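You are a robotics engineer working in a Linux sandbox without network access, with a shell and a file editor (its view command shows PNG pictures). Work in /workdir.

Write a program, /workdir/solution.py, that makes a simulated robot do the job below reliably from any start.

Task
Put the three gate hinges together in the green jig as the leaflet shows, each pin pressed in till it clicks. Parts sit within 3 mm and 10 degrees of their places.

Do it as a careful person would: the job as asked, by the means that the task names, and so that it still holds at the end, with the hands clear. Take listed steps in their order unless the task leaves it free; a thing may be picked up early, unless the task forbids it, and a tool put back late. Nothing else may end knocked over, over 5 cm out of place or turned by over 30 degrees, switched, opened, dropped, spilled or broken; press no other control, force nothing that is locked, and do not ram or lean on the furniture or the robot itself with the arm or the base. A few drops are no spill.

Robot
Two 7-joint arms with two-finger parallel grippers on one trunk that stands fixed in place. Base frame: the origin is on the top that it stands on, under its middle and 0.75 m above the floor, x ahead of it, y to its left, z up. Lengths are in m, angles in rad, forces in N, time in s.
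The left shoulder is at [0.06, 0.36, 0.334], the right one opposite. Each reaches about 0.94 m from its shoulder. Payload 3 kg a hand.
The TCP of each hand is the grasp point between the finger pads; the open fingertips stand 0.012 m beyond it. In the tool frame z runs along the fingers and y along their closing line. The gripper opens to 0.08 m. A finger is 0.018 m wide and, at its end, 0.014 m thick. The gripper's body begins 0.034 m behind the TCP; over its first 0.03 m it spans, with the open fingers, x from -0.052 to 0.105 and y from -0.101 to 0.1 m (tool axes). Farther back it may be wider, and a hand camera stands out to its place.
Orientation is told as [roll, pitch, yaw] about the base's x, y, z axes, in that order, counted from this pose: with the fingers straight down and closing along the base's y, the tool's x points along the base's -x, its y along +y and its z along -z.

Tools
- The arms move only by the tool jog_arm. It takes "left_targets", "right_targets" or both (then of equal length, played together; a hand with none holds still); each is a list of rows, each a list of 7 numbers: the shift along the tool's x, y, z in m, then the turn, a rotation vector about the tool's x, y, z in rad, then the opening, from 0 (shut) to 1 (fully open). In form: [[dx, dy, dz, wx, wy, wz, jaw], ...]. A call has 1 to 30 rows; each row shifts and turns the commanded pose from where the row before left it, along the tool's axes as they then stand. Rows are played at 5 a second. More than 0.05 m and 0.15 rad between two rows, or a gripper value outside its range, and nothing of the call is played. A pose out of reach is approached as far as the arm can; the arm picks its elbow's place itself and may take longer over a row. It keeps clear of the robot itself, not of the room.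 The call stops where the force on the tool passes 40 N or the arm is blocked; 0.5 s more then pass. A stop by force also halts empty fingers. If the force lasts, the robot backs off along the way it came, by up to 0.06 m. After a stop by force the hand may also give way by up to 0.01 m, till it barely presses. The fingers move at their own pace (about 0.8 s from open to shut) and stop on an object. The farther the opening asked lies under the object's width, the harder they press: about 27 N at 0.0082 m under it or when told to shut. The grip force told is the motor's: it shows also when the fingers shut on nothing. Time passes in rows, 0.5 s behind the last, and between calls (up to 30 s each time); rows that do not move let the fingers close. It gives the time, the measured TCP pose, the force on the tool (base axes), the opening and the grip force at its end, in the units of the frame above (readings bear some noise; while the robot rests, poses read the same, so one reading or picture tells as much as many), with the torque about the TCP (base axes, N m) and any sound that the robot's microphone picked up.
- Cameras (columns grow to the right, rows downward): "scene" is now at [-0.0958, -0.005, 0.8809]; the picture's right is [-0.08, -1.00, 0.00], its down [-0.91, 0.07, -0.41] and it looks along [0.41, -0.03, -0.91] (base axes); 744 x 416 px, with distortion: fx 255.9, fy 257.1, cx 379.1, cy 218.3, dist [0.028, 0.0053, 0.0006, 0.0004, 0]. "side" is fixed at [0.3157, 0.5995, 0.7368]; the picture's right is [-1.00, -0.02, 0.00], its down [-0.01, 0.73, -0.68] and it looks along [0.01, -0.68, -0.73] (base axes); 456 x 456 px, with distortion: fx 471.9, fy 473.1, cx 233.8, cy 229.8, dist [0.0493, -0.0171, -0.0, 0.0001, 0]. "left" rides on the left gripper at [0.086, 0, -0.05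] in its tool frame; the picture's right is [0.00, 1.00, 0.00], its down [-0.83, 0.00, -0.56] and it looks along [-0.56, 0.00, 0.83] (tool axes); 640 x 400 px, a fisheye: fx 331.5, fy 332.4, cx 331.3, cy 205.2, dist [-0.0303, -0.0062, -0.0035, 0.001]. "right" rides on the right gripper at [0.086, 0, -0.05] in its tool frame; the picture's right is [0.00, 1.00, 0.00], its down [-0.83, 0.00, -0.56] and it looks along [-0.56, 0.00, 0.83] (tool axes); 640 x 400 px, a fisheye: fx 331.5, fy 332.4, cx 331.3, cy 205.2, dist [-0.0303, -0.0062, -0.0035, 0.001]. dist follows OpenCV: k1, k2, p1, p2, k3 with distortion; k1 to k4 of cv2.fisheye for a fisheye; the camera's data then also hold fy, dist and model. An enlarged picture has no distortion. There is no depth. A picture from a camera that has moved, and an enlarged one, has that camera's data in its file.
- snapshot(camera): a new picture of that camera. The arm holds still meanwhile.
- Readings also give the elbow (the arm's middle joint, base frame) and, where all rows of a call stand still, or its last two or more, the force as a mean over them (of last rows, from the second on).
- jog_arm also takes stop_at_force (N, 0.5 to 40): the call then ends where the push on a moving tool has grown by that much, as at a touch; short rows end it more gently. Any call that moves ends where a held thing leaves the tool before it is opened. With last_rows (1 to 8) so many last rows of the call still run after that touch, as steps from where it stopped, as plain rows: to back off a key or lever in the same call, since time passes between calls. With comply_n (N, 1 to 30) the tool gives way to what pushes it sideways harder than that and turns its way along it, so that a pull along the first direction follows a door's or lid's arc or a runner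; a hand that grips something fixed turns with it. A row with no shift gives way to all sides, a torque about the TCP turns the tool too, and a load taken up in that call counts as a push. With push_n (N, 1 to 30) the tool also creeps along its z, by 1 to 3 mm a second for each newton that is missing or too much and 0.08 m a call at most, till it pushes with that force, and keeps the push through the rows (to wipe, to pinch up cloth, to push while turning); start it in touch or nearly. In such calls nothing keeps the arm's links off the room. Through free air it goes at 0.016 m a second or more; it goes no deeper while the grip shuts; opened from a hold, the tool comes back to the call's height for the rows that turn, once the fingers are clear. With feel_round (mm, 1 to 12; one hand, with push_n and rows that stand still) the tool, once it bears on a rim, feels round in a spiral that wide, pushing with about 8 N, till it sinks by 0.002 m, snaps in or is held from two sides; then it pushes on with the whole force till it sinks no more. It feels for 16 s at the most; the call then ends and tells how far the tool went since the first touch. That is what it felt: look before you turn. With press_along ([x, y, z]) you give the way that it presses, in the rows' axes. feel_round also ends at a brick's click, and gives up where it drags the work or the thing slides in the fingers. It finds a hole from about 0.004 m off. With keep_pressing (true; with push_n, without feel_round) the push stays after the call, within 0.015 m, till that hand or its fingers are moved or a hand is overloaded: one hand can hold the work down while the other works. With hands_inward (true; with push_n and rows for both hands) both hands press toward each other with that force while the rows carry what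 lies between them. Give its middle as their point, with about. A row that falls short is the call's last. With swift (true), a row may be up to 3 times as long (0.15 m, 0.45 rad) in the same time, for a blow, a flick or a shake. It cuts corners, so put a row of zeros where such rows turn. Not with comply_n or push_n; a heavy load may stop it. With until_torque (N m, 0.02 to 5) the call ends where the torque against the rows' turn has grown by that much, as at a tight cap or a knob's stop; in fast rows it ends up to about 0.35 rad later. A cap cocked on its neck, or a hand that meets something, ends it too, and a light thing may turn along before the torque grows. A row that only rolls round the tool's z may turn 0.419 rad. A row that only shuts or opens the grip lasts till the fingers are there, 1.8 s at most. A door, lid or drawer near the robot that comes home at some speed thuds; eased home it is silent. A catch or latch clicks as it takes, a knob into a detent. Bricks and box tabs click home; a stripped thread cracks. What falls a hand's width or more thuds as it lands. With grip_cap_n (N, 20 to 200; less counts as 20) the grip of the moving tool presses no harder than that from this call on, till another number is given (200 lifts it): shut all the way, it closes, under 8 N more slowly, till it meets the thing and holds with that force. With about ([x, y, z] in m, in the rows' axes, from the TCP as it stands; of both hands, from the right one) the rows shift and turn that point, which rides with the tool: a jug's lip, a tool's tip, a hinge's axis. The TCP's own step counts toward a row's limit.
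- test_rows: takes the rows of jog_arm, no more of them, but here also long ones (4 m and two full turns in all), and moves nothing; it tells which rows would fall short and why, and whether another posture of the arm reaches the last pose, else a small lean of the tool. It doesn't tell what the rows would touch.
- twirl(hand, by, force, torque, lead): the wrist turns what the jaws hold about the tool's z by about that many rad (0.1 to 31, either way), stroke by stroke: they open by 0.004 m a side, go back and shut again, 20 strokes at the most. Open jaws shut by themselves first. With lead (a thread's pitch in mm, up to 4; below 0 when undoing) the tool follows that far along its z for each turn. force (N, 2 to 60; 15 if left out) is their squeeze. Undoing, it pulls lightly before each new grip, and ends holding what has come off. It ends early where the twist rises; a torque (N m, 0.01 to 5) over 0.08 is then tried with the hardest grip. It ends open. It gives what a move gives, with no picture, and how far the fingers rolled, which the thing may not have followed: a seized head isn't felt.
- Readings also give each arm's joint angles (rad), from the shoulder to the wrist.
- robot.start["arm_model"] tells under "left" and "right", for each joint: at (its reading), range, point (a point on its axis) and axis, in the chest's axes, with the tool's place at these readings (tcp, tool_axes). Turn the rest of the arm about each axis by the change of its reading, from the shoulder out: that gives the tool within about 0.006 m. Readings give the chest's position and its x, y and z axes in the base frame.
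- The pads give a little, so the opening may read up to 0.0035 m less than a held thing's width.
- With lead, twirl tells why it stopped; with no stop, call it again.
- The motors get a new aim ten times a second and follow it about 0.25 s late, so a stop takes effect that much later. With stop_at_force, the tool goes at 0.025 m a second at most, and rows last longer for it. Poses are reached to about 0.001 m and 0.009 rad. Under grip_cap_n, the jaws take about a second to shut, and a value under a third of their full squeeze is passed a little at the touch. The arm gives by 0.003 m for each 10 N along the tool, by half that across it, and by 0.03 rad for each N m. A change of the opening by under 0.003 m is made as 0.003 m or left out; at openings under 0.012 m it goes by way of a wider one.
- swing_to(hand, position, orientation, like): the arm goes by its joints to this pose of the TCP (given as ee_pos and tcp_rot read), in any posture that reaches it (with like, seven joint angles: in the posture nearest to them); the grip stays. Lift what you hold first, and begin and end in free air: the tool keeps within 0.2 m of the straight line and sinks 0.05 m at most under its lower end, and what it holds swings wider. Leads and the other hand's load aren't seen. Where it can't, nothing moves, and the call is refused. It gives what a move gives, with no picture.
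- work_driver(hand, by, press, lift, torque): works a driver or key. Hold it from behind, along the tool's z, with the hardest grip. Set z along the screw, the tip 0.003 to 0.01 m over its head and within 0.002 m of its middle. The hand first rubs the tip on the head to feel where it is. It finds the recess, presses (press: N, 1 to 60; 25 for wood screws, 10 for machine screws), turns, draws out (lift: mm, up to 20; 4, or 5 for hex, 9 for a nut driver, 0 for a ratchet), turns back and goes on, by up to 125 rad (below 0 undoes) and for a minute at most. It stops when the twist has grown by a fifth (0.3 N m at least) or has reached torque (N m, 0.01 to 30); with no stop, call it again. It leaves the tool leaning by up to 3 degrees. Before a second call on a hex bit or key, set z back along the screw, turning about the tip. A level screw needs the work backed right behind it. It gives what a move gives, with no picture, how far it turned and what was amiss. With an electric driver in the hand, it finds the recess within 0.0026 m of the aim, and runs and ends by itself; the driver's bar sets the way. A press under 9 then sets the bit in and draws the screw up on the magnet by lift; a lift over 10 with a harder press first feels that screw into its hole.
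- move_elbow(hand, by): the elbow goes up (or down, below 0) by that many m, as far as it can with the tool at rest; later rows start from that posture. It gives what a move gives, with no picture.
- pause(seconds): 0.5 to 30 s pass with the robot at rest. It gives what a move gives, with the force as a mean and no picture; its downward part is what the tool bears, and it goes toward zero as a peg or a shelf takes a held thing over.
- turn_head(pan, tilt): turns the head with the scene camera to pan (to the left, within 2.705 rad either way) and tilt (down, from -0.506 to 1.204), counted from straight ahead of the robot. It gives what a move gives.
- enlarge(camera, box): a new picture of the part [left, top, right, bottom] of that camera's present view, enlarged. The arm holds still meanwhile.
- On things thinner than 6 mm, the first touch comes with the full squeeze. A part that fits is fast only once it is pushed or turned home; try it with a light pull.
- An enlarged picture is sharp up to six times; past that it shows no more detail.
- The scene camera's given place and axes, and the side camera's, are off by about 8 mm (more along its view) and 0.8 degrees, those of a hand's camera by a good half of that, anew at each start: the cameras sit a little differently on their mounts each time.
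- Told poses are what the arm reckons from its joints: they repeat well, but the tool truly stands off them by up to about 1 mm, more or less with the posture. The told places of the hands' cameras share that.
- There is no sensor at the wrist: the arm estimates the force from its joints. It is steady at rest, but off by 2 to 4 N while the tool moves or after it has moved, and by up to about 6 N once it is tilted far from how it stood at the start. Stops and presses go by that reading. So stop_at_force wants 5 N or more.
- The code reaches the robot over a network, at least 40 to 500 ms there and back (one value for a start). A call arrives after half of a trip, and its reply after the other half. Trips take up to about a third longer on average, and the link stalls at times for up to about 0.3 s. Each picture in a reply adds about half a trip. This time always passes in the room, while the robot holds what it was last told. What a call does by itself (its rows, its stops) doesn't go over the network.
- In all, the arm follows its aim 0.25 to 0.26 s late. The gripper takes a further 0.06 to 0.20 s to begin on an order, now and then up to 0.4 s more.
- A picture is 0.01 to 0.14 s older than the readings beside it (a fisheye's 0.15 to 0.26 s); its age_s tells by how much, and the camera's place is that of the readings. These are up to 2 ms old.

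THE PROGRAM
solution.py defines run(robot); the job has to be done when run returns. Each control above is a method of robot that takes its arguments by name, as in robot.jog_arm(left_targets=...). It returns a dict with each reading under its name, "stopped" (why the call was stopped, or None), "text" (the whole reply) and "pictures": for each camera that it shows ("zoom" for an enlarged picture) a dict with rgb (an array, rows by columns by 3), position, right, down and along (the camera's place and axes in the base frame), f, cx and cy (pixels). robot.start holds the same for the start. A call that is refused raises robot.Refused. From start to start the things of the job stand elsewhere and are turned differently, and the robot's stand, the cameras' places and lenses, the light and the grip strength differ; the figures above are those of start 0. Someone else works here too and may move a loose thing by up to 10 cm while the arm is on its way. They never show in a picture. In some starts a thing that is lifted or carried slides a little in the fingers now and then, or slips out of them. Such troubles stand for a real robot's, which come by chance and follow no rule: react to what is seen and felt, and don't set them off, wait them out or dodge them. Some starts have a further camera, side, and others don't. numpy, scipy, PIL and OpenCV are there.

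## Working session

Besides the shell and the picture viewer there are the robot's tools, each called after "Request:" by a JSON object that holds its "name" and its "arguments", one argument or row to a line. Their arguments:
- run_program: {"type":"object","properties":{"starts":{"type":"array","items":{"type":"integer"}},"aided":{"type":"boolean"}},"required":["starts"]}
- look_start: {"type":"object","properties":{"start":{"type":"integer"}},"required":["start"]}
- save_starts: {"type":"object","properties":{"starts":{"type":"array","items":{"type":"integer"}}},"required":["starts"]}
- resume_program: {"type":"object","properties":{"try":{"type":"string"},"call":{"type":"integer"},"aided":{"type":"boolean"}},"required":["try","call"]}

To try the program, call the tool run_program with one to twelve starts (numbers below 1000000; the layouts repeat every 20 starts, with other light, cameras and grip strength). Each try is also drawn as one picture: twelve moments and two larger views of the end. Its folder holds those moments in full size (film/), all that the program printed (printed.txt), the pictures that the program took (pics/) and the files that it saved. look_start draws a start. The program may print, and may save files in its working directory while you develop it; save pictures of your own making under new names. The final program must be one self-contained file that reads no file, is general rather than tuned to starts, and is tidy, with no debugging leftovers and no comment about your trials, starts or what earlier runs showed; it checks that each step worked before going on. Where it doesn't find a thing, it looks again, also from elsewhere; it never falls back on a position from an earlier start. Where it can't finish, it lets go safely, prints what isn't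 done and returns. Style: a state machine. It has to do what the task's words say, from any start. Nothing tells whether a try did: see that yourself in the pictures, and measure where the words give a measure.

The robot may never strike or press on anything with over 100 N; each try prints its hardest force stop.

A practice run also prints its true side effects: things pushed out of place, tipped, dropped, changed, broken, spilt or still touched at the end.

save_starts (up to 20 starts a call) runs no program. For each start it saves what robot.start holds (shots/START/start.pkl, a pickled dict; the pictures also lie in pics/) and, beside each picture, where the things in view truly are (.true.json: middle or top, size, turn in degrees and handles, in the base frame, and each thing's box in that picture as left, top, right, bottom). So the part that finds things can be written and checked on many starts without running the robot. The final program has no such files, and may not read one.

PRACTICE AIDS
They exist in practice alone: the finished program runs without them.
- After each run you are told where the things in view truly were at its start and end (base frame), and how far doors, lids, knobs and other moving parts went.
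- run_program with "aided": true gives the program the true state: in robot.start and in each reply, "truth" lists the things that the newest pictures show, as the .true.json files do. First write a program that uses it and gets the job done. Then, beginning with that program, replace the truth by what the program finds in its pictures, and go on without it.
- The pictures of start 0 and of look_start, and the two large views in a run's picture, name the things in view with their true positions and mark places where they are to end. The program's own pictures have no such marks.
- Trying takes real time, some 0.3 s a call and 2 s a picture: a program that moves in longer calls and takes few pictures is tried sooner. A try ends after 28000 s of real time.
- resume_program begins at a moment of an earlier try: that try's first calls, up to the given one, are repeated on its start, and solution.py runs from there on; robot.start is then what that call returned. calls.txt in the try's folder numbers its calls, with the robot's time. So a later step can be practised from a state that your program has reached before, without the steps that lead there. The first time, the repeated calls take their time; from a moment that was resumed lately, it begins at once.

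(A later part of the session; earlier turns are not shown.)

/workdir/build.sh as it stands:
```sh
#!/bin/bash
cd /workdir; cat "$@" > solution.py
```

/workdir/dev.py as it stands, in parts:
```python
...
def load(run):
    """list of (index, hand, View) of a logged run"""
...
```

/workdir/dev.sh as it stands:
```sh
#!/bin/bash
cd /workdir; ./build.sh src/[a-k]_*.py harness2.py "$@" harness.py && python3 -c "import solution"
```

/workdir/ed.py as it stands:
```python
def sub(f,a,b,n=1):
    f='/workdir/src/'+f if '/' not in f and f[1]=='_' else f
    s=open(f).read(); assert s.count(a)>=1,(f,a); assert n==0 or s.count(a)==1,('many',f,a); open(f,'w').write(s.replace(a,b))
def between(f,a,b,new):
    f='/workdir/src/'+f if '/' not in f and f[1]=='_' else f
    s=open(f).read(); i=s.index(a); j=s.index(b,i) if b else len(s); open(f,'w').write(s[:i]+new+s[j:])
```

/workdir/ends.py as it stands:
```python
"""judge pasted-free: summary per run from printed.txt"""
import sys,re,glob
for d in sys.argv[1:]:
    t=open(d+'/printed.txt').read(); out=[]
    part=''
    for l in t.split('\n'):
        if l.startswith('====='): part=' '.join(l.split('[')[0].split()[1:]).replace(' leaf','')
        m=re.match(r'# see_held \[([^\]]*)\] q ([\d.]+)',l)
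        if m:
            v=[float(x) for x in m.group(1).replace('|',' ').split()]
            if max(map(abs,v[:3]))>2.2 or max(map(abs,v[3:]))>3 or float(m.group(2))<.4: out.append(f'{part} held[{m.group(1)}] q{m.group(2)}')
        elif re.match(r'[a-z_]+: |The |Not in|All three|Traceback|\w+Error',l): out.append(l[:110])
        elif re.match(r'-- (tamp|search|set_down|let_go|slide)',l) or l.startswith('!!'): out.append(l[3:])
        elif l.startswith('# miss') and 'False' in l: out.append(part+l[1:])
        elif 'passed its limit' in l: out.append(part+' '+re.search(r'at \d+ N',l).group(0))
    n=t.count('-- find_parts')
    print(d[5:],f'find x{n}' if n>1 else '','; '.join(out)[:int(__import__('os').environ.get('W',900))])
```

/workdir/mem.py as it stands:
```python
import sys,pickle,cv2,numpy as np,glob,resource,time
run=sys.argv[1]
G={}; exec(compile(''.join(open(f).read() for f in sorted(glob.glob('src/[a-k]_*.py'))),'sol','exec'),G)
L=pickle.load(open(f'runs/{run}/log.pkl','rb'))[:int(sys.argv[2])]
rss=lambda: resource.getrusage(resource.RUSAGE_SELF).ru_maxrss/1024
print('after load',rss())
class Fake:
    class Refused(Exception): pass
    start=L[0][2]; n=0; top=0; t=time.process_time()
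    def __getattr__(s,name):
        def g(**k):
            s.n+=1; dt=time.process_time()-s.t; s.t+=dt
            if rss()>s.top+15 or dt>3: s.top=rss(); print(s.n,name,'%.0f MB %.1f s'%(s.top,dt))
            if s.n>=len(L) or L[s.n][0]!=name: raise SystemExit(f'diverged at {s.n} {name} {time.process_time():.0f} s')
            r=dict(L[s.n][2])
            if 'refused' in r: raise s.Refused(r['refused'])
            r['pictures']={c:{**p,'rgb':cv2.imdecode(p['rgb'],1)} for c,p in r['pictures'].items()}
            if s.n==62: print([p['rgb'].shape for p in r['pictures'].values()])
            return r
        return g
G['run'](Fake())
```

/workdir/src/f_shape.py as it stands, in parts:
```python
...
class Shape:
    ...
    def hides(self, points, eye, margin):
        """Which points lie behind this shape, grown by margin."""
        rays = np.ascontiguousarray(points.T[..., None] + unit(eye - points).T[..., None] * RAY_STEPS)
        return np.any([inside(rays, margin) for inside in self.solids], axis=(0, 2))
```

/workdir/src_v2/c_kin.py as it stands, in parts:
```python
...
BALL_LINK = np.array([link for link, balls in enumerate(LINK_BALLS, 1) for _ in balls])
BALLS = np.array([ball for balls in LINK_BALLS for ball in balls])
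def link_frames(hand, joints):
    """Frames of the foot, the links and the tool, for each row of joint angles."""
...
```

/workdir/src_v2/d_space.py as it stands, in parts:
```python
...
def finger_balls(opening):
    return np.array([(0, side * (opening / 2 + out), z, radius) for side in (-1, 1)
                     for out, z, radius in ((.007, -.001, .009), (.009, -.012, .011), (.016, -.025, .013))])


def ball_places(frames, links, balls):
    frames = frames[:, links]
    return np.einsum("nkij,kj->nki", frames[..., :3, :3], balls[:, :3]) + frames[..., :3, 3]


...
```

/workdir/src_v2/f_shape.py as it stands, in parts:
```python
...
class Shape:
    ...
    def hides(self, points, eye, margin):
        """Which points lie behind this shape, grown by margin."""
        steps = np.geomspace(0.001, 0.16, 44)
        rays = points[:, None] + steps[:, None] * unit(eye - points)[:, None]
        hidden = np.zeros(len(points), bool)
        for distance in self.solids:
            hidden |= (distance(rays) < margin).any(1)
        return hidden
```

```bash
cd /workdir && python3 - <<'E'
from ed import *
sub('f_shape.py','''        return np.any([inside(rays, margin) for inside in self.solids], axis=(0, 2))''','''        hidden = np.zeros(len(points), bool)
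        for inside in self.solids:
            hidden |= inside(rays, margin).any(1)
        return hidden''')
E
time python3 mem.py 024_start87 375; free -m; nproc
```

```text
after load 147.76171875
1 jog_arm 149 MB 0.0 s
19 swing_to 297 MB 5.4 s
[(640, 640, 3)]
95 jog_arm 297 MB 18.6 s
236 jog_arm 299 MB 3.9 s
279 jog_arm 328 MB 4.3 s
               total        used        free      shared  buff/cache   available
Mem:            3984         326        3532          13         355        3657
Swap:              0           0           0
2diverged at 375 swing_to 88 s

real	1m13.933s
user	1m26.601s
sys	0m1.354s
```

```bash
cd /workdir && cp -r src src_v3 && ./dev.sh && wc -l solution.py
```

```text
1905 solution.py
```

Request:
{"name": "run_program", "arguments": {
  "starts": [66,88,101,103,104,113,116,117]
}}

```text
start 66: the program ran to its end; ended at 650 s after 462 calls; force stops 1, the hardest at 102 N; side effects: none; picture: runs/025_start66/film.png
truly, at the start (base frame, m): hinge jig middle [0.205, -0.073, 0.014], turned -20.0 degrees; small lower leaf middle [0.14, 0.11, 0.032], turned -95.0 degrees; small nylon washer middle [0.18, -0.437, 0.023], turned -94.0 degrees; small upper leaf middle [0.284, 0.239, 0.039], turned -95.0 degrees; medium lower leaf middle [0.155, 0.249, 0.036], turned -95.0 degrees; medium nylon washer middle [0.187, -0.318, 0.023], turned -94.0 degrees; medium upper leaf middle [0.275, 0.169, 0.043], turned -95.0 degrees; large lower leaf middle [0.153, 0.179, 0.039], turned -95.0 degrees; large nylon washer middle [0.184, -0.377, 0.023], turned -94.0 degrees; large upper leaf middle [0.266, 0.1, 0.048], turned -95.0 degrees; small hinge pin middle [0.264, -0.382, 0.037], turned -4.0 degrees; medium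 hinge pin middle [0.26, -0.442, 0.037], turned -4.0 degrees; large hinge pin middle [0.267, -0.322, 0.037], turned -4.0 degrees; hinge leaflet middle [0.473, -0.101, 0.133], turned -91.0 degrees; hinge leaf board middle [0.21, 0.175, 0.006], turned -95.0 degrees; hinge pin board middle [0.224, -0.38, 0.014], turned -94.0 degrees
truly, at the end (base frame, m): hinge jig middle [0.205, -0.073, 0.014], turned -20.0 degrees; small lower leaf middle [0.128, -0.038, 0.033], turned -20.0 degrees; small nylon washer middle [0.12, -0.059, 0.057], turned -163.0 degrees; small upper leaf middle [0.114, -0.079, 0.087], turned -20.0 degrees; medium lower leaf middle [0.209, -0.064, 0.037], turned -19.0 degrees; medium nylon washer middle [0.201, -0.087, 0.064], turned 178.0 degrees; medium upper leaf middle [0.192, -0.111, 0.098], turned -20.0 degrees; large lower leaf middle [0.289, -0.09, 0.04], turned -19.0 degrees; large nylon washer middle [0.28, -0.117, 0.071], turned -134.0 degrees; large upper leaf middle [0.271, -0.143, 0.109], turned -20.0 degrees; small hinge pin middle [0.121, -0.058, 0.058], turned -13.0 degrees; medium hinge pin middle [0.201, -0.087, 0.065], turned -115.0 degrees; large hinge pin middle [0.28, -0.116, 0.072], turned 8.0 degrees

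start 88: the program ran to its end; ended at 605 s after 430 calls; force stops 0; side effects: none; picture: runs/025_start88/film.png
truly, at the start (base frame, m): hinge jig middle [0.374, -0.187, 0.014], turned -86.0 degrees; small lower leaf middle [0.234, 0.063, 0.032], turned -98.0 degrees; small nylon washer middle [0.287, -0.521, 0.023], turned -84.0 degrees; small upper leaf middle [0.384, 0.184, 0.039], turned -98.0 degrees; medium lower leaf middle [0.256, 0.201, 0.036], turned -98.0 degrees; medium nylon washer middle [0.275, -0.402, 0.023], turned -84.0 degrees; medium upper leaf middle [0.372, 0.115, 0.043], turned -98.0 degrees; large lower leaf middle [0.25, 0.131, 0.039], turned -98.0 degrees; large nylon washer middle [0.281, -0.462, 0.023], turned -84.0 degrees; large upper leaf middle [0.359, 0.046, 0.048], turned -98.0 degrees; small hinge pin middle [0.36, -0.454, 0.037], turned 6.0 degrees; medium hinge pin middle [0.366, -0.513, 0.037], turned 6.0 degrees; large hinge pin middle [0.354, -0.394, 0.037], turned 6.0 degrees; hinge leaflet middle [0.58, -0.14, 0.133], turned -91.0 degrees; hinge pin board middle [0.321, -0.458, 0.014], turned -84.0 degrees; hinge leaf board middle [0.307, 0.124, 0.006], turned -98.0 degrees
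truly, at the end (base frame, m): hinge jig middle [0.374, -0.187, 0.014], turned -86.0 degrees; small lower leaf middle [0.375, -0.102, 0.033], turned -86.0 degrees; small nylon washer middle [0.354, -0.103, 0.057], turned -8.0 degrees; small upper leaf middle [0.333, -0.104, 0.087], turned -86.0 degrees; medium lower leaf middle [0.384, -0.186, 0.037], turned -86.0 degrees; medium nylon washer middle [0.36, -0.188, 0.064], turned -59.0 degrees; medium upper leaf middle [0.335, -0.19, 0.098], turned -86.0 degrees; large lower leaf middle [0.393, -0.271, 0.04], turned -86.0 degrees; large nylon washer middle [0.366, -0.273, 0.071], turned -139.0 degrees; large upper leaf middle [0.337, -0.275, 0.109], turned -86.0 degrees; small hinge pin middle [0.354, -0.103, 0.058], turned 110.0 degrees; medium hinge pin middle [0.36, -0.188, 0.065], turned 48.0 degrees; large hinge pin middle [0.365, -0.273, 0.072], turned 6.0 degrees

start 101: the program ran to its end; ended at 462 s after 374 calls; force stops 0; side effects: none; picture: runs/025_start101/film.png
truly, at the start (base frame, m): hinge jig middle [0.255, -0.033, 0.014], turned 86.0 degrees; small lower leaf middle [0.239, 0.196, 0.032], turned -96.0 degrees; small nylon washer middle [0.292, -0.36, 0.023], turned -81.0 degrees; small upper leaf middle [0.385, 0.323, 0.039], turned -96.0 degrees; medium lower leaf middle [0.256, 0.335, 0.036], turned -96.0 degrees; medium nylon washer middle [0.275, -0.241, 0.023], turned -81.0 degrees; medium upper leaf middle [0.375, 0.253, 0.043], turned -96.0 degrees; large lower leaf middle [0.253, 0.265, 0.039], turned -96.0 degrees; large nylon washer middle [0.284, -0.301, 0.023], turned -81.0 degrees; large upper leaf middle [0.365, 0.184, 0.048], turned -96.0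 degrees; small hinge pin middle [0.363, -0.289, 0.037], turned 9.0 degrees; medium hinge pin middle [0.372, -0.348, 0.037], turned 9.0 degrees; large hinge pin middle [0.354, -0.229, 0.037], turned 9.0 degrees; hinge leaflet middle [0.552, 0.033, 0.133], turned -88.0 degrees; hinge pin board middle [0.323, -0.295, 0.014], turned -81.0 degrees; hinge leaf board middle [0.31, 0.26, 0.006], turned -96.0 degrees
truly, at the end (base frame, m): hinge jig middle [0.255, -0.033, 0.014], turned 86.0 degrees; small lower leaf middle [0.244, -0.117, 0.033], turned 87.0 degrees; small nylon washer middle [0.264, -0.118, 0.057], turned -66.0 degrees; small upper leaf middle [0.286, -0.12, 0.087], turned 87.0 degrees; medium lower leaf middle [0.246, -0.033, 0.037], turned 87.0 degrees; medium nylon washer middle [0.271, -0.035, 0.064], turned -65.0 degrees; medium upper leaf middle [0.296, -0.037, 0.098], turned 86.0 degrees; large lower leaf middle [0.247, 0.052, 0.04], turned 87.0 degrees; large nylon washer middle [0.275, 0.05, 0.071], turned -65.0 degrees; large upper leaf middle [0.304, 0.049, 0.109], turned 87.0 degrees; small hinge pin middle [0.265, -0.119, 0.058], turned 5.0 degrees; medium hinge pin middle [0.271, -0.034, 0.065], turned 7.0 degrees; large hinge pin middle [0.275, 0.051, 0.072], turned 25.0 degrees

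start 103: the program ran to its end; ended at 531 s after 409 calls; force stops 0; side effects: none; picture: runs/025_start103/film.png
truly, at the start (base frame, m): hinge jig middle [0.268, -0.075, 0.014], turned -5.0 degrees; small lower leaf middle [0.231, 0.106, 0.032], turned -95.0 degrees; small nylon washer middle [0.21, -0.411, 0.023], turned -85.0 degrees; small upper leaf middle [0.375, 0.235, 0.039], turned -95.0 degrees; medium lower leaf middle [0.246, 0.246, 0.036], turned -95.0 degrees; medium nylon washer middle [0.2, -0.291, 0.023], turned -85.0 degrees; medium upper leaf middle [0.366, 0.165, 0.043], turned -95.0 degrees; large lower leaf middle [0.244, 0.176, 0.039], turned -95.0 degrees; large nylon washer middle [0.205, -0.351, 0.023], turned -85.0 degrees; large upper leaf middle [0.356, 0.096, 0.048], turned -95.0 degrees; small hinge pin middle [0.285, -0.345, 0.037], turned 5.0 degrees; medium hinge pin middle [0.29, -0.405, 0.037], turned 5.0 degrees; large hinge pin middle [0.28, -0.285, 0.037], turned 5.0 degrees; hinge leaflet middle [0.541, -0.084, 0.133], turned -92.0 degrees; hinge pin board middle [0.245, -0.348, 0.014], turned -85.0 degrees
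truly, at the end (base frame, m): hinge jig middle [0.268, -0.075, 0.014], turned -5.0 degrees; small lower leaf middle [0.184, -0.061, 0.033], turned -5.0 degrees; small nylon washer middle [0.182, -0.083, 0.057], turned -80.0 degrees; small upper leaf middle [0.181, -0.105, 0.086], turned -5.0 degrees; medium lower leaf middle [0.27, -0.066, 0.037], turned -5.0 degrees; medium nylon washer middle [0.268, -0.09, 0.064], turned -100.0 degrees; medium upper leaf middle [0.265, -0.116, 0.098], turned -5.0 degrees; large lower leaf middle [0.354, -0.07, 0.04], turned -5.0 degrees; large nylon washer middle [0.351, -0.098, 0.071], turned -120.0 degrees; large upper leaf middle [0.349, -0.127, 0.109], turned -5.0 degrees; small hinge pin middle [0.183, -0.083, 0.058], turned 10.0 degrees; medium hinge pin middle [0.268, -0.09, 0.065], turned 7.0 degrees; large hinge pin middle [0.352, -0.098, 0.072], turned 27.0 degrees

start 104: the program ran to its end; ended at 489 s after 411 calls; force stops 0; side effects: none; picture: runs/025_start104/film.png
truly, at the start (base frame, m): hinge jig middle [0.27, -0.046, 0.014], turned 37.0 degrees; small lower leaf middle [0.237, 0.197, 0.032], turned -91.0 degrees; small nylon washer middle [0.306, -0.41, 0.023], turned -56.0 degrees; small upper leaf middle [0.373, 0.334, 0.039], turned -91.0 degrees; medium lower leaf middle [0.244, 0.337, 0.036], turned -91.0 degrees; medium nylon washer middle [0.239, -0.311, 0.023], turned -56.0 degrees; medium upper leaf middle [0.368, 0.264, 0.043], turned -91.0 degrees; large lower leaf middle [0.246, 0.267, 0.039], turned -91.0 degrees; large nylon washer middle [0.272, -0.361, 0.023], turned -56.0 degrees; large upper leaf middle [0.363, 0.195, 0.048], turned -91.0 degrees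; small hinge pin middle [0.338, -0.315, 0.037], turned 34.0 degrees; medium hinge pin middle [0.372, -0.365, 0.037], turned 34.0 degrees; large hinge pin middle [0.305, -0.266, 0.037], turned 34.0 degrees; hinge leaflet middle [0.58, -0.09, 0.133], turned -97.0 degrees; hinge leaf board middle [0.303, 0.266, 0.006], turned -91.0 degrees; hinge pin board middle [0.305, -0.338, 0.014], turned -56.0 degrees
truly, at the end (base frame, m): hinge jig middle [0.27, -0.046, 0.014], turned 37.0 degrees; small lower leaf middle [0.198, -0.091, 0.033], turned 37.0 degrees; small nylon washer middle [0.211, -0.108, 0.057], turned -50.0 degrees; small upper leaf middle [0.223, -0.126, 0.086], turned 36.0 degrees; medium lower leaf middle [0.265, -0.038, 0.037], turned 36.0 degrees; medium nylon washer middle [0.28, -0.058, 0.064], turned -30.0 degrees; medium upper leaf middle [0.294, -0.079, 0.098], turned 36.0 degrees; large lower leaf middle [0.331, 0.015, 0.04], turned 36.0 degrees; large nylon washer middle [0.348, -0.007, 0.07], turned -29.0 degrees; large upper leaf middle [0.364, -0.03, 0.109], turned 37.0 degrees; small hinge pin middle [0.211, -0.109, 0.058], turned 20.0 degrees; medium hinge pin middle [0.28, -0.058, 0.065], turned 40.0 degrees; large hinge pin middle [0.347, -0.007, 0.072], turned 60.0 degrees

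start 113: the program ran to its end; ended at 496 s after 499 calls; force stops 0; side effects: none; picture: runs/025_start113/film.png
truly, at the start (base frame, m): hinge jig middle [0.271, -0.142, 0.014], turned -21.0 degrees; small lower leaf middle [0.253, 0.06, 0.032], turned -83.0 degrees; small nylon washer middle [0.244, -0.426, 0.023], turned -92.0 degrees; small upper leaf middle [0.367, 0.215, 0.039], turned -83.0 degrees; medium lower leaf middle [0.238, 0.199, 0.036], turned -83.0 degrees; medium nylon washer middle [0.248, -0.306, 0.023], turned -92.0 degrees; medium upper leaf middle [0.372, 0.145, 0.043], turned -83.0 degrees; large lower leaf middle [0.251, 0.13, 0.039], turned -83.0 degrees; large nylon washer middle [0.246, -0.366, 0.023], turned -92.0 degrees; large upper leaf middle [0.378, 0.076, 0.048], turned -83.0 degrees; small hinge pin middle [0.326, -0.369, 0.037], turned -2.0 degrees; medium hinge pin middle [0.323, -0.429, 0.037], turned -2.0 degrees; large hinge pin middle [0.328, -0.309, 0.037], turned -2.0 degrees; hinge leaflet middle [0.563, -0.146, 0.133], turned -90.0 degrees; hinge leaf board middle [0.307, 0.137, 0.006], turned -83.0 degrees; hinge pin board middle [0.286, -0.367, 0.014], turned -92.0 degrees
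truly, at the end (base frame, m): hinge jig middle [0.271, -0.142, 0.014], turned -21.0 degrees; small lower leaf middle [0.194, -0.106, 0.033], turned -21.0 degrees; small nylon washer middle [0.187, -0.126, 0.057], turned -144.0 degrees; small upper leaf middle [0.179, -0.146, 0.086], turned -21.0 degrees; medium lower leaf middle [0.293, 0.255, 0.015], turned -55.0 degrees; medium nylon washer middle [0.248, -0.306, 0.023], turned -92.0 degrees; medium upper leaf middle [0.372, 0.145, 0.043], turned -83.0 degrees; large lower leaf middle [0.356, -0.16, 0.04], turned -21.0 degrees; large nylon washer middle [0.345, -0.186, 0.071], turned -64.0 degrees; large upper leaf middle [0.336, -0.213, 0.109], turned -20.0 degrees; small hinge pin middle [0.187, -0.126, 0.058], turned -4.0 degrees; medium hinge pin middle [0.323, -0.429, 0.037], turned -2.0 degrees; large hinge pin middle [0.346, -0.186, 0.072], turned 8.0 degrees

start 116: the program ran to its end; ended at 431 s after 368 calls; force stops 0; side effects: none; picture: runs/025_start116/film.png
truly, at the start (base frame, m): hinge jig middle [0.268, -0.056, 0.014], turned 161.0 degrees; small lower leaf middle [0.236, 0.127, 0.032], turned -87.0 degrees; small nylon washer middle [0.295, -0.423, 0.023], turned -74.0 degrees; small upper leaf middle [0.362, 0.273, 0.039], turned -87.0 degrees; medium lower leaf middle [0.233, 0.267, 0.036], turned -87.0 degrees; medium nylon washer middle [0.262, -0.308, 0.023], turned -74.0 degrees; medium upper leaf middle [0.362, 0.203, 0.043], turned -87.0 degrees; large lower leaf middle [0.24, 0.197, 0.039], turned -87.0 degrees; large nylon washer middle [0.278, -0.365, 0.023], turned -74.0 degrees; large upper leaf middle [0.362, 0.133, 0.048], turned -87.0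 degrees; small hinge pin middle [0.355, -0.343, 0.037], turned 16.0 degrees; medium hinge pin middle [0.372, -0.4, 0.037], turned 16.0 degrees; large hinge pin middle [0.338, -0.285, 0.037], turned 16.0 degrees; hinge leaflet middle [0.548, 0.016, 0.133], turned -93.0 degrees; hinge leaf board middle [0.297, 0.199, 0.006], turned -87.0 degrees; hinge pin board middle [0.317, -0.354, 0.014], turned -74.0 degrees
truly, at the end (base frame, m): hinge jig middle [0.268, -0.056, 0.014], turned 161.0 degrees; small lower leaf middle [0.346, -0.09, 0.033], turned 161.0 degrees; small nylon washer middle [0.354, -0.07, 0.057], turned -43.0 degrees; small upper leaf middle [0.361, -0.05, 0.087], turned 161.0 degrees; medium lower leaf middle [0.265, -0.065, 0.037], turned 161.0 degrees; medium nylon washer middle [0.273, -0.042, 0.064], turned -42.0 degrees; medium upper leaf middle [0.281, -0.018, 0.098], turned 161.0 degrees; large lower leaf middle [0.183, -0.04, 0.04], turned 161.0 degrees; large nylon washer middle [0.192, -0.014, 0.07], turned -63.0 degrees; large upper leaf middle [0.202, 0.013, 0.109], turned 161.0 degrees; small hinge pin middle [0.354, -0.07, 0.058], turned 27.0 degrees; medium hinge pin middle [0.273, -0.042, 0.065], turned 27.0 degrees; large hinge pin middle [0.192, -0.014, 0.072], turned 7.0 degrees

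start 117: the program ran to its end; ended at 455 s after 378 calls; force stops 0; side effects: none; picture: runs/025_start117/film.png
truly, at the start (base frame, m): hinge jig middle [0.295, -0.025, 0.014], turned -90.0 degrees; small lower leaf middle [0.239, 0.189, 0.032], turned -95.0 degrees; small nylon washer middle [0.212, -0.37, 0.023], turned -92.0 degrees; small upper leaf middle [0.384, 0.316, 0.039], turned -95.0 degrees; medium lower leaf middle [0.255, 0.328, 0.036], turned -95.0 degrees; medium nylon washer middle [0.215, -0.25, 0.023], turned -92.0 degrees; medium upper leaf middle [0.374, 0.247, 0.043], turned -95.0 degrees; large lower leaf middle [0.252, 0.258, 0.039], turned -95.0 degrees; large nylon washer middle [0.213, -0.31, 0.023], turned -92.0 degrees; large upper leaf middle [0.364, 0.177, 0.048], turned -95.0 degrees; small hinge pin middle [0.293, -0.312, 0.037], turned -2.0 degrees; medium hinge pin middle [0.291, -0.372, 0.037], turned -2.0 degrees; large hinge pin middle [0.295, -0.252, 0.037], turned -2.0 degrees; hinge leaflet middle [0.531, -0.102, 0.133], turned -86.0 degrees; hinge leaf board middle [0.309, 0.253, 0.006], turned -95.0 degrees; hinge pin board middle [0.253, -0.311, 0.014], turned -92.0 degrees
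truly, at the end (base frame, m): hinge jig middle [0.295, -0.025, 0.014], turned -90.0 degrees; small lower leaf middle [0.301, 0.061, 0.033], turned -90.0 degrees; small nylon washer middle [0.28, 0.06, 0.057], turned -177.0 degrees; small upper leaf middle [0.259, 0.06, 0.086], turned -90.0 degrees; medium lower leaf middle [0.305, -0.025, 0.037], turned -90.0 degrees; medium nylon washer middle [0.28, -0.026, 0.064], turned -70.0 degrees; medium upper leaf middle [0.255, -0.026, 0.098], turned -90.0 degrees; large lower leaf middle [0.308, -0.11, 0.04], turned -89.0 degrees; large nylon washer middle [0.28, -0.11, 0.071], turned -136.0 degrees; large upper leaf middle [0.251, -0.11, 0.109], turned -90.0 degrees; small hinge pin middle [0.28, 0.06, 0.058], turned 19.0 degrees; medium hinge pin middle [0.28, -0.025, 0.065], turned 18.0 degrees; large hinge pin middle [0.28, -0.11, 0.072], turned -1.0 degrees
```

```bash
cd /workdir && python3 ends.py runs/025_*; grep -n "passed its limit" -B32 -A25 runs/025_start66/printed.txt | cut -c1-330
```

```text
025_start101  All three hinges are together.
025_start103  slide_board; All three hinges are together.
025_start104  grasp: the part slipped out of the fingers; search; All three hinges are together.
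025_start113  carry: the part slipped out of the fingers; search; search: the medium lower leaf is nowhere in sight; search; search: the medium lower leaf is nowhere in sight; Not in place: medium lower leaf, medium pin, medium washer, medium upper leaf
025_start116  All three hinges are together.
025_start117  All three hinges are together.
025_start66  medium pin held[-0.6 0.2 2.5 | -0.3 -1.4 0.0] q0.76; slide_board; large pin at 102 N; approach: swing_to was refused: it found no way there; nothing moved; All three hinges are together.
025_start88  grasp: the part slipped out of the fingers; search; All three hinges are together.
250-  [218] 285s jog_arm l  p[0.2007, -0.0874, 0.1267] r[0.0, -0.326, 2.009] F[-1.9, -1.7, -3.2] w0.0299 
251-  [219] 286s swing_to l  p[0.2625, -0.1451, 0.1299] r[-0.005, -0.26, 2.152] F[0.4, -0.9, -1.7] w0.0299 dq 0.01 
252-  [220] 288s swing_to l  p[0.267, -0.3219, 0.1071] r[0.0, -0.007, 2.355] F[0.2, -0.2, -0.2] w0.0299 dq 0.01 
253-  [222] 289s pause l {'seconds': 0.5} p[0.268, -0.3222, 0.1073] r[0.0, -0.005, 2.353] F[-0.1, -0.6, -1.2] w0.0299 
254-# see_lying [-0.9 -0.6 -0.3 | 0.1 -0.1 -0.0] q 0.92
255--- grasp
256-  [224] 292s jog_arm l {'stop_at_force': 8} p[0.2668, -0.3226, 0.0557] r[0.0, 0.004, 2.36] F[-0.8, -1.6, 1.0] w0.0299 
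257-# miss [0.1 0.0 -1.0 | -0.2 -0.2 0.2] True
258-# see_lying [-0.2 -0.3 0.1 | 0.0 -0.1 0.0] q 0.77
259-  [226] 294s jog_arm l  p[0.2667, -0.3226, 0.056] r[0.0, 0.004, 2.36] F[-0.6, -1.9, 1.2] w0.0158 
260-  [227] 296s jog_arm l  p[0.2665, -0.3224, 0.1061] r[0.0, 0.004, 2.36] F[0.4, -0.1, -2.6] w0.0158 
261-# see_held [-0.3 -0.2 0.8 | 0.1 -0.2 0.0] q 0.79 5
262--- carry
263-  [229] 299s swing_to l  p[0.2483, -0.1912, 0.1743] r[0.011, 0.075, 2.335] F[-2.0, -0.4, -3.6] w0.0158 dq 0.03 
264-  [230] 300s swing_to l  p[0.2806, -0.1147, 0.1357] r[0.005, 0.005, 2.541] F[0.0, -1.2, -2.5] w0.0158 dq 0.02 
265-  [232] 301s pause l {'seconds': 0.5} p[0.2804, -0.1153, 0.1357] r[0.005, 0.005, 2.539] F[0.1, -1.5, -2.5] w0.0158 
266-# see_held [0.1 0.0 -0.0 | -0.0 0.1 -0.0] q 0.77 5
267-# see_socket [-0.4 -0.5 -0.0 | 0.1 -0.0 -0.0] q 0.67
268-# see_seat [0.4 0.0 -0.1 | 0.2 0.2 0.5] q 0.62
269--- insert
270-  [235] 303s jog_arm l  p[0.2806, -0.1158, 0.1193] r[0.005, 0.005, 2.538] F[-0.8, 1.3, -2.1] w0.0158 
271-  [236] 306s jog_arm l {'stop_at_force': 10} p[0.28, -0.1159, 0.0976] r[-0.002, 0.011, 2.546] F[-2.3, 0.7, -2.8] w0.0158 stopped in row 12 (left hand): the force on the tool changed by as much as was asked
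272-# miss [-0.6 0.1 6.0 | -0.0 -0.4 0.3] True
273-  [237] 308s jog_arm l {'push_n': 16} p[0.2804, -0.1167, 0.0963] r[-0.003, 0.005, 2.546] F[-5.4, 7.8, 14.3] w0.0158 
274-  [238] 311s jog_arm l {'push_n': 22} p[0.2806, -0.1169, 0.0912] r[-0.002, 0.009, 2.547] F[-5.0, 7.5, 18.7] w0.0158 heard: snap
275--- release
276-  [239] 313s jog_arm l  p[0.2805, -0.1168, 0.0912] r[0.0, 0.009, 2.547] F[-1.8, 0.5, -0.5] w0.0259 
277-  [240] 314s jog_arm l  p[0.2804, -0.1162, 0.127] r[0.0, 0.009, 2.547] F[-0.8, -1.0, -1.9] w0.0259 
278--- check
279-# see_socket [-0.2 -0.7 0.0 | 0.0 -0.0 0.0] q 0.54
280-# note large pin [0.1 -0.3 0.1 | 0.4 0.3 -0.0] True [0.86 0.84 0.18 0.2 ]
281--- slide_board
282:  [242] 318s swing_to r  p[0.5512, -0.3544, 0.3966] r[-0.485, 0.136, 0.875] F[-1.3, -0.9, -0.1] w0.0371 dq 1.02 stopped (right hand): the force on the tool passed its limit at 102 N (the readings are from after the stop)
283-  [243] 321s swing_to r  p[0.4758, -0.3603, 0.5413] r[0.002, -0.045, 0.002] F[1.3, -2.3, -1.2] w0.0371 dq 0.00 
284-  [244] 323s swing_to l  p[0.2746, -0.3106, 0.1519] r[0.045, -0.119, 3.019] F[-0.3, 0.6, -2.6] w0.0259 dq 0.01 
285-  [245] 325s swing_to l  p[0.2216, -0.3798, 0.0776] r[0.002, -0.173, 3.08] F[-0.5, -0.4, -2.4] w0.0259 dq 0.03 
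286-  [247] 326s pause l {'seconds': 0.5} p[0.222, -0.3794, 0.0779] r[0.003, -0.173, 3.08] F[-0.5, -0.7, -2.6] w0.0259 
287-  [248] 328s jog_arm l  p[0.222, -0.3794, 0.0778] r[0.003, -0.173, 3.08] F[-0.6, -0.9, -2.6] w0.0799 
288-  [249] 330s jog_arm l {'stop_at_force': 8} p[0.2224, -0.3791, 0.0287] r[0.0, -0.164, 3.082] F[-1.9, -0.8, -0.5] w0.0799 
289-# miss [0.3 0.1 0.7 | -0.0 -0.3 0.1] True
290-  [250] 336s jog_arm l {'stop_at_force': 15} p[0.2679, -0.3816, 0.0278] r[-0.002, -0.171, 3.08] F[-3.9, -0.6, -0.5] w0.0799 
291-  [251] 338s jog_arm l  p[0.2625, -0.3815, 0.0775] r[-0.002, -0.171, 3.08] F[-0.3, -0.2, -1.8] w0.0799 
292-===== small washer [ 0.2154 -0.439   0.02  ] -0
293-# grip ('right', 1) cost 1.61 slack 19
294-  [252] 346s jog_arm r  p[0.4757, -0.3605, 0.5411] r[0.002, -0.043, 0.004] F[1.4, -1.8, -1.0] w0.0342 
295-  [253] 349s swing_to l  p[0.3405, -0.2186, 0.3518] r[0.126, -0.211, -1.901] F[-0.1, -3.0, 0.1] w0.0799 dq 0.01 
296-  [254] 351s swing_to l  p[0.4493, 0.1112, 0.6436] r[-0.038, -0.073, -0.663] F[0.4, -0.9, 0.4] w0.0799 dq 0.03 
297-  [255] 353s swing_to l  p[0.4753, 0.3598, 0.5415] r[0.0, -0.039, 0.002] F[0.4, 0.4, -1.8] w0.0799 dq 0.01 
298-  [256] 356s swing_to r  p[0.4011, -0.3112, 0.3465] r[0.031, -0.047, 0.061] F[1.9, -2.1, -1.1] w0.0342 dq 0.00 
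299-  [257] 358s swing_to r  p[0.5137, -0.4587, 0.2177] r[0.621, 0.208, -1.758] F[2.9, -2.3, 0.3] w0.0342 dq 0.06 
300-  [258] 360s swing_to r  p[0.3023, -0.3937, 0.0849] r[0.077, 0.122, -2.822] F[0.6, -0.1, -0.3] w0.0342 dq 0.06 
301-  [259] 362s swing_to r  p[0.2159, -0.4389, 0.0804] r[-0.002, -0.138, -3.138] F[0.0, -0.9, -1.2] w0.0342 dq 0.01 
302-  [261] 363s pause r {'seconds': 0.5} p[0.2164, -0.4388, 0.0803] r[-0.002, -0.138, -3.136] F[0.3, -1.0, -1.0] w0.0342 
303-# see_lying [-2.1 -0.0 0.1 | -0.0 -0.1 0.0] q 0.92
304-# see_lying [-0.0 -0.2 -0.1 | 0.0 -0.1 0.0] q 0.29
305-# see_lying [-0.1 0.0 0.0 | -0.0 -0.0 0.0] q 0.28
306--- grasp
307-  [263] 367s jog_arm r {'stop_at_force': 8} p[0.2139, -0.4393, 0.03] r[-0.001, -0.138, 3.136] F[0.1, -1.7, -0.1] w0.0342 
```

```bash
cd /workdir && grep -nE "swing_to r" runs/025_start66/printed.txt | cut -c1-250 | head -50; python3 - <<'E'
import pickle,numpy as np
L=pickle.load(open('runs/025_start66/log.pkl','rb'))
for n in (240,242,243):
    name,k,r=L[n]
    print(n,name,{a:np.round(b,3).tolist() for a,b in k.items() if a in('like','position','orientation')})
    print('  ',r['right_joint angles'],r['right_ee_pos'],r['right_elbow'],r['left_joint angles'],r['left_ee_pos'], r['left_elbow'])
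print(L[242][2]['text'])
E
ls runs/025_start66 runs/025_start66/film; grep -n "^24[0-4]" runs/025_start66/calls.txt | cut -c1-300
```

```text
8:  [11] 9s swing_to r  p[0.3755, -0.2011, 0.3603] r[-0.105, 0.19, -0.185] F[0.9, -0.5, -1.7] w0.0799 dq 0.02 
9:  [12] 10s swing_to r  p[0.3598, -0.2104, 0.3599] r[-0.002, -0.002, 0.002] F[1.0, -1.0, -0.3] w0.0799 dq 0.02 
11:  [16] 13s swing_to r  p[0.3599, -0.21, 0.3594] r[0.0, 0.452, -0.002] F[1.0, -2.7, -2.6] w0.0799 dq 0.00 
23:  [21] 24s swing_to r  p[0.2463, -0.0909, 0.14] r[0.0, 0.002, 0.052] F[1.2, -2.0, -0.2] w0.0799 dq 0.03 
27:  [27] 30s swing_to r  p[0.1623, -0.0595, 0.1401] r[0.002, 0.002, 2.149] F[1.3, -2.8, -1.3] w0.0799 dq 0.02 
31:  [33] 38s swing_to r  p[0.2036, -0.0752, 0.1397] r[0.0, -0.003, -1.349] F[0.4, -0.7, 0.2] w0.0799 dq 0.00 
36:  [39] 43s swing_to r  p[0.4773, -0.3285, 0.5277] r[0.016, -0.038, -0.03] F[0.6, -1.2, -0.5] w0.0799 dq 0.02 
37:  [40] 44s swing_to r  p[0.4755, -0.3604, 0.5414] r[0.001, -0.042, -0.002] F[0.5, -0.5, -1.0] w0.0799 dq 0.03 
53:  [60] 68s swing_to r  p[0.2857, -0.2309, 0.2788] r[0.002, 0.425, 0.305] F[0.4, -0.9, -1.0] w0.0799 dq 0.01 
55:  [69] 73s swing_to r  p[0.3667, -0.4163, 0.2784] r[0.002, 0.429, -0.297] F[0.7, -0.3, -0.7] w0.0799 dq 0.01 
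115:  [124] 148s swing_to r  p[0.3204, -0.0197, 0.314] r[0.208, 0.288, 1.293] F[1.7, -1.3, -1.3] w0.018 dq 0.04 
116:  [125] 151s swing_to r  p[0.1813, 0.2465, 0.1022] r[-0.004, -0.173, 3.066] F[2.6, -1.0, -0.5] w0.018 dq 0.01 
129:  [134] 161s swing_to r  p[0.1805, 0.232, 0.1607] r[-0.057, -0.086, -2.911] F[1.3, -1.5, -4.0] w0.004 dq 0.05 
130:  [135] 163s swing_to r  p[0.1696, 0.093, 0.1529] r[0.011, -0.136, -2.154] F[1.5, -0.7, -2.7] w0.004 dq 0.00 
131:  [136] 164s swing_to r  p[0.2167, -0.0406, 0.0904] r[0.007, -0.171, -1.918] F[-0.3, -1.1, -3.8] w0.004 dq 0.07 
148:  [147] 180s swing_to r  p[0.1262, 0.1808, 0.1092] r[0.002, 0.0, 2.541] F[1.1, -0.5, -1.6] w0.041 dq 0.01 
159:  [156] 191s swing_to r  p[0.2511, 0.0356, 0.2223] r[-0.273, -0.021, -3.117] F[1.5, -0.1, -4.5] w0.0263 dq 0.07 
160:  [157] 193s swing_to r  p[0.2798, -0.1163, 0.0971] r[0.005, 0.0, -2.445] F[1.5, -2.3, -3.3] w0.0263 dq 0.02 
177:  [168] 211s swing_to r  p[0.2297, 0.0511, 0.2602] r[0.029, 0.017, -3.088] F[0.7, -2.3, -1.3] w0.0371 dq 0.02 
178:  [169] 214s swing_to r  p[0.4755, -0.3601, 0.5412] r[0.002, -0.045, -0.002] F[1.6, -2.1, -1.4] w0.0371 dq 0.02 
282:  [242] 318s swing_to r  p[0.5512, -0.3544, 0.3966] r[-0.485, 0.136, 0.875] F[-1.3, -0.9, -0.1] w0.0371 dq 1.02 stopped (right hand): the force on the tool passed its limit at 102 N (the readings are from after the stop)
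283:  [243] 321s swing_to r  p[0.4758, -0.3603, 0.5413] r[0.002, -0.045, 0.002] F[1.3, -2.3, -1.2] w0.0371 dq 0.00 
298:  [256] 356s swing_to r  p[0.4011, -0.3112, 0.3465] r[0.031, -0.047, 0.061] F[1.9, -2.1, -1.1] w0.0342 dq 0.00 
299:  [257] 358s swing_to r  p[0.5137, -0.4587, 0.2177] r[0.621, 0.208, -1.758] F[2.9, -2.3, 0.3] w0.0342 dq 0.06 
300:  [258] 360s swing_to r  p[0.3023, -0.3937, 0.0849] r[0.077, 0.122, -2.822] F[0.6, -0.1, -0.3] w0.0342 dq 0.06 
301:  [259] 362s swing_to r  p[0.2159, -0.4389, 0.0804] r[-0.002, -0.138, -3.138] F[0.0, -0.9, -1.2] w0.0342 dq 0.01 
316:  [268] 374s swing_to r  p[0.313, -0.1974, 0.0963] r[0.206, -0.131, -0.757] F[1.0, -2.3, -2.2] w0.0194 dq 0.05 
318:  [270] 377s swing_to r  p[0.3717, -0.0616, 0.1675] r[0.429, -0.365, -0.253] F[1.4, -1.4, -2.4] w0.0194 dq 0.04 
321:  [273] 378s swing_to r  p[0.3624, -0.0176, 0.1871] r[0.456, -0.447, -0.073] F[3.3, -2.2, -2.2] w0.0194 dq 0.02 
323:  [275] 380s swing_to r  p[0.2911, 0.0553, 0.2045] r[0.37, -0.586, 0.475] F[3.6, -1.2, -1.5] w0.0194 dq 0.04 
325:  [277] 382s swing_to r  p[0.2353, 0.0616, 0.1894] r[0.251, -0.578, 0.834] F[2.0, -0.9, -2.2] w0.0194 dq 0.07 
327:  [279] 384s swing_to r  p[0.2022, 0.0472, 0.1712] r[0.16, -0.527, 1.075] F[1.4, -0.5, -2.0] w0.0194 dq 0.10 
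328:  [280] 386s swing_to r  p[0.1596, -0.0658, 0.1169] r[0.002, -0.166, 1.663] F[1.9, -1.1, -1.5] w0.0194 dq 0.06 
329:  [281] 387s swing_to r  p[0.1198, -0.0592, 0.1163] r[0.0, -0.145, 1.918] F[3.0, -0.4, -1.5] w0.0194 dq 0.09 
347:  [292] 409s swing_to r  p[0.5669, -0.1198, 0.4476] r[-0.981, -0.508, 0.887] F[0.8, -2.4, -0.2] w0.0313 dq 0.01 
348:  [293] 412s swing_to r  p[0.4755, -0.3604, 0.5421] r[0.002, -0.04, 0.003] F[2.3, -1.1, -0.9] w0.0313 dq 0.01 
240 jog_arm {}
   [0.021, -0.452, -0.017, 2.004, -0.007, 1.546, 0.003] [0.4755, -0.3604, 0.5416] [-0.0041, -0.363, 0.6539] [0.723, 0.293, 0.401, 2.316, -0.223, 0.559, -2.44] [0.2804, -0.1162, 0.127] [0.1621, 0.2282, 0.6149]
242 swing_to {'position': [0.503, -0.343, 0.31], 'orientation': [-0.79, -0.021, 1.54], 'like': [0.085, -0.395, -0.299, 2.749, -1.52, -0.048, -0.23]}
   [0.274, -0.333, -0.124, 2.34, -0.597, 0.976, -0.452] [0.5512, -0.3544, 0.3966] [0.0379, -0.3772, 0.659] [0.721, 0.293, 0.401, 2.314, -0.223, 0.56, -2.44] [0.2807, -0.1165, 0.1273] [0.1621, 0.2282, 0.6149]
243 swing_to {'position': [0.476, -0.361, 0.541], 'orientation': [0.001, -0.044, 0.003], 'like': [0.021, -0.452, -0.017, 2.004, -0.007, 1.546, 0.003]}
   [0.024, -0.452, -0.019, 2.004, -0.007, 1.543, 0.005] [0.4758, -0.3603, 0.5413] [-0.0039, -0.363, 0.654] [0.723, 0.293, 0.401, 2.314, -0.223, 0.56, -2.44] [0.2805, -0.1165, 0.1272] [0.162, 0.2272, 0.615]
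time_s: 317.6
left_ee_pos: [0.2807, -0.1165, 0.1273]
left_tcp_rot: [0.0, 0.009, 2.547]
left_force: [-0.8, 0.2, -1.9]
left_moment: [0.03, -0.26, 0.09]
left_gripper_width: 0.0259
left_grip_force: 0.1
left_joint angles: [0.721, 0.293, 0.401, 2.314, -0.223, 0.56, -2.44]
left_elbow: [0.1621, 0.2282, 0.6149]
right_ee_pos: [0.5512, -0.3544, 0.3966]
right_tcp_rot: [-0.485, 0.136, 0.875]
right_force: [-1.3, -0.9, -0.1]
right_moment: [-0.03, -0.2, 0.18]
right_gripper_width: 0.0371
right_grip_force: 0.0
right_joint angles: [0.274, -0.333, -0.124, 2.34, -0.597, 0.976, -0.452]
right_elbow: [0.0379, -0.3772, 0.659]
chest position: [0.0001, -0.0, 0.334]
chest axes: [[1.0, 0.0, 0.0001], [0.0, 1.0, -0.0001], [-0.0001, 0.0001, 1.0]]
stops so far: 1, the hardest at 102 N
stopped (right hand): the force on the tool passed its limit at 102 N (the readings are from after the stop); the commanded pose is now the measured one
runs/025_start66:
calls.txt
film
film.png
log.pkl
pics
printed.txt
solution.py

runs/025_start66/film:
00_0s.png
01_26s.png
02_56s.png
03_78s.png
04_120s.png
05_152s.png
06_202s.png
07_252s.png
08_318s.png
09_395s.png
10_525s.png
11_650s.png
240:240 314.1 s enlarge
241:241 317.6 s swing_to
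242:242 321.1 s swing_to
243:243 323.4 s swing_to
244:244 325.0 s swing_to
```

View /workdir/runs/025_start66/film.png

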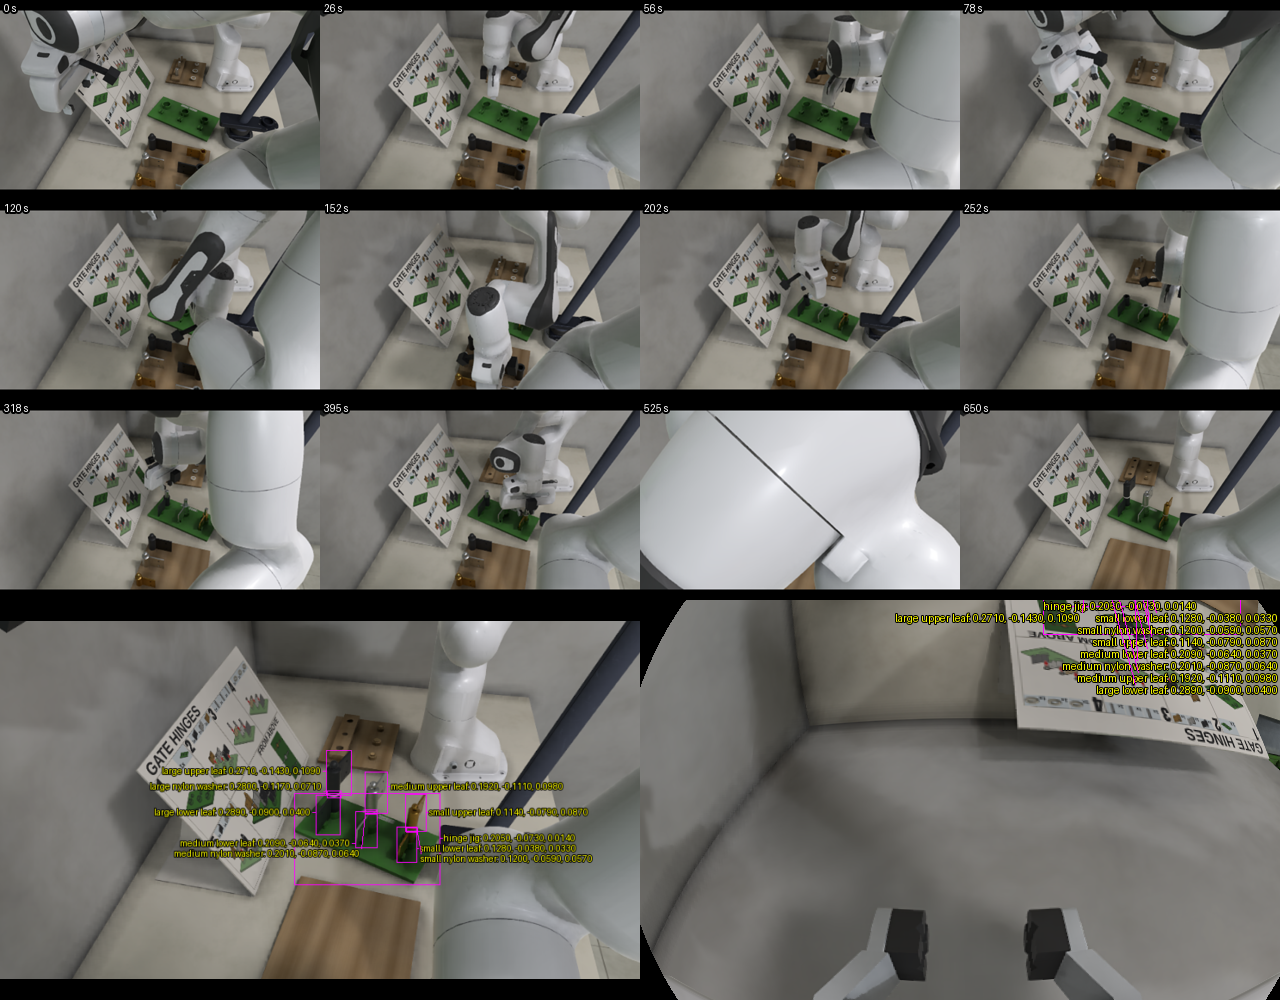

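```bash
cd /workdir && cat > t50.py <<'E'
import pickle,numpy as np,glob
G={}; exec(compile(''.join(open(f).read() for f in sorted(glob.glob('src/[a-k]_*.py'))),'sol','exec'),G); globals().update(G)
np.set_printoptions(precision=3,suppress=True,linewidth=200)
a=np.array([0.021,-0.452,-0.017,2.004,-0.007,1.546,0.003]); b=np.array([0.085,-0.395,-0.299,2.749,-1.52,-0.048,-0.23]); c=np.array([0.274,-0.333,-0.124,2.34,-0.597,0.976,-0.452])
way=np.r_[np.linspace(a,b,9),[c]]
fr=link_frames('right',way); P=ball_places(fr,BALL_LINK,BALLS); F=ball_places(fr,[8]*6,finger_balls(.037))
for f,p,q in zip(fr,P,F): 
    i=(p[:,0]+BALLS[:,3]).argmax(); print(f[8,:3,3],'max x %.3f'%(p[i,0]+BALLS[i,3]),BALL_LINK[i],p[i],'fing %.3f'%(q[:,0]+.01).max())
E
python3 t50.py; ls shots | head -30; ls shots/6 shots/6/pics 2>/dev/null; ls looks* -d
```

```text
[ 0.476 -0.361  0.541] max x 0.526 8 [ 0.502 -0.361  0.6  ] fing 0.486
[ 0.504 -0.408  0.516] max x 0.549 8 [ 0.525 -0.396  0.576] fing 0.515
[ 0.527 -0.443  0.495] max x 0.566 8 [ 0.542 -0.42   0.554] fing 0.539
[ 0.547 -0.463  0.475] max x 0.578 8 [ 0.554 -0.43   0.53 ] fing 0.561
[ 0.561 -0.467  0.453] max x 0.583 8 [ 0.559 -0.425  0.503] fing 0.578
[ 0.568 -0.454  0.425] max x 0.593 8 [ 0.579 -0.486  0.521] fing 0.587
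[ 0.562 -0.426  0.391] max x 0.595 8 [ 0.581 -0.447  0.489] fing 0.585
[ 0.542 -0.388  0.351] max x 0.581 8 [ 0.567 -0.399  0.449] fing 0.567
[ 0.503 -0.343  0.31 ] max x 0.548 8 [ 0.534 -0.346  0.407] fing 0.530
[ 0.551 -0.354  0.397] max x 0.618 8 [ 0.604 -0.384  0.479] fing 0.579
0
1
10
11
12
13
14
15
16
17
18
19
2
3
4
5
6
7
8
9
shots/6:
pics
start.pkl

shots/6/pics:
000_left.json
000_left.png
000_left.true.json
000_right.json
000_right.png
000_right.true.json
000_scene.json
000_scene.png
000_scene.true.json
000_side.json
000_side.png
000_side.true.jsonls: cannot access 'looks*': No such file or directory
```

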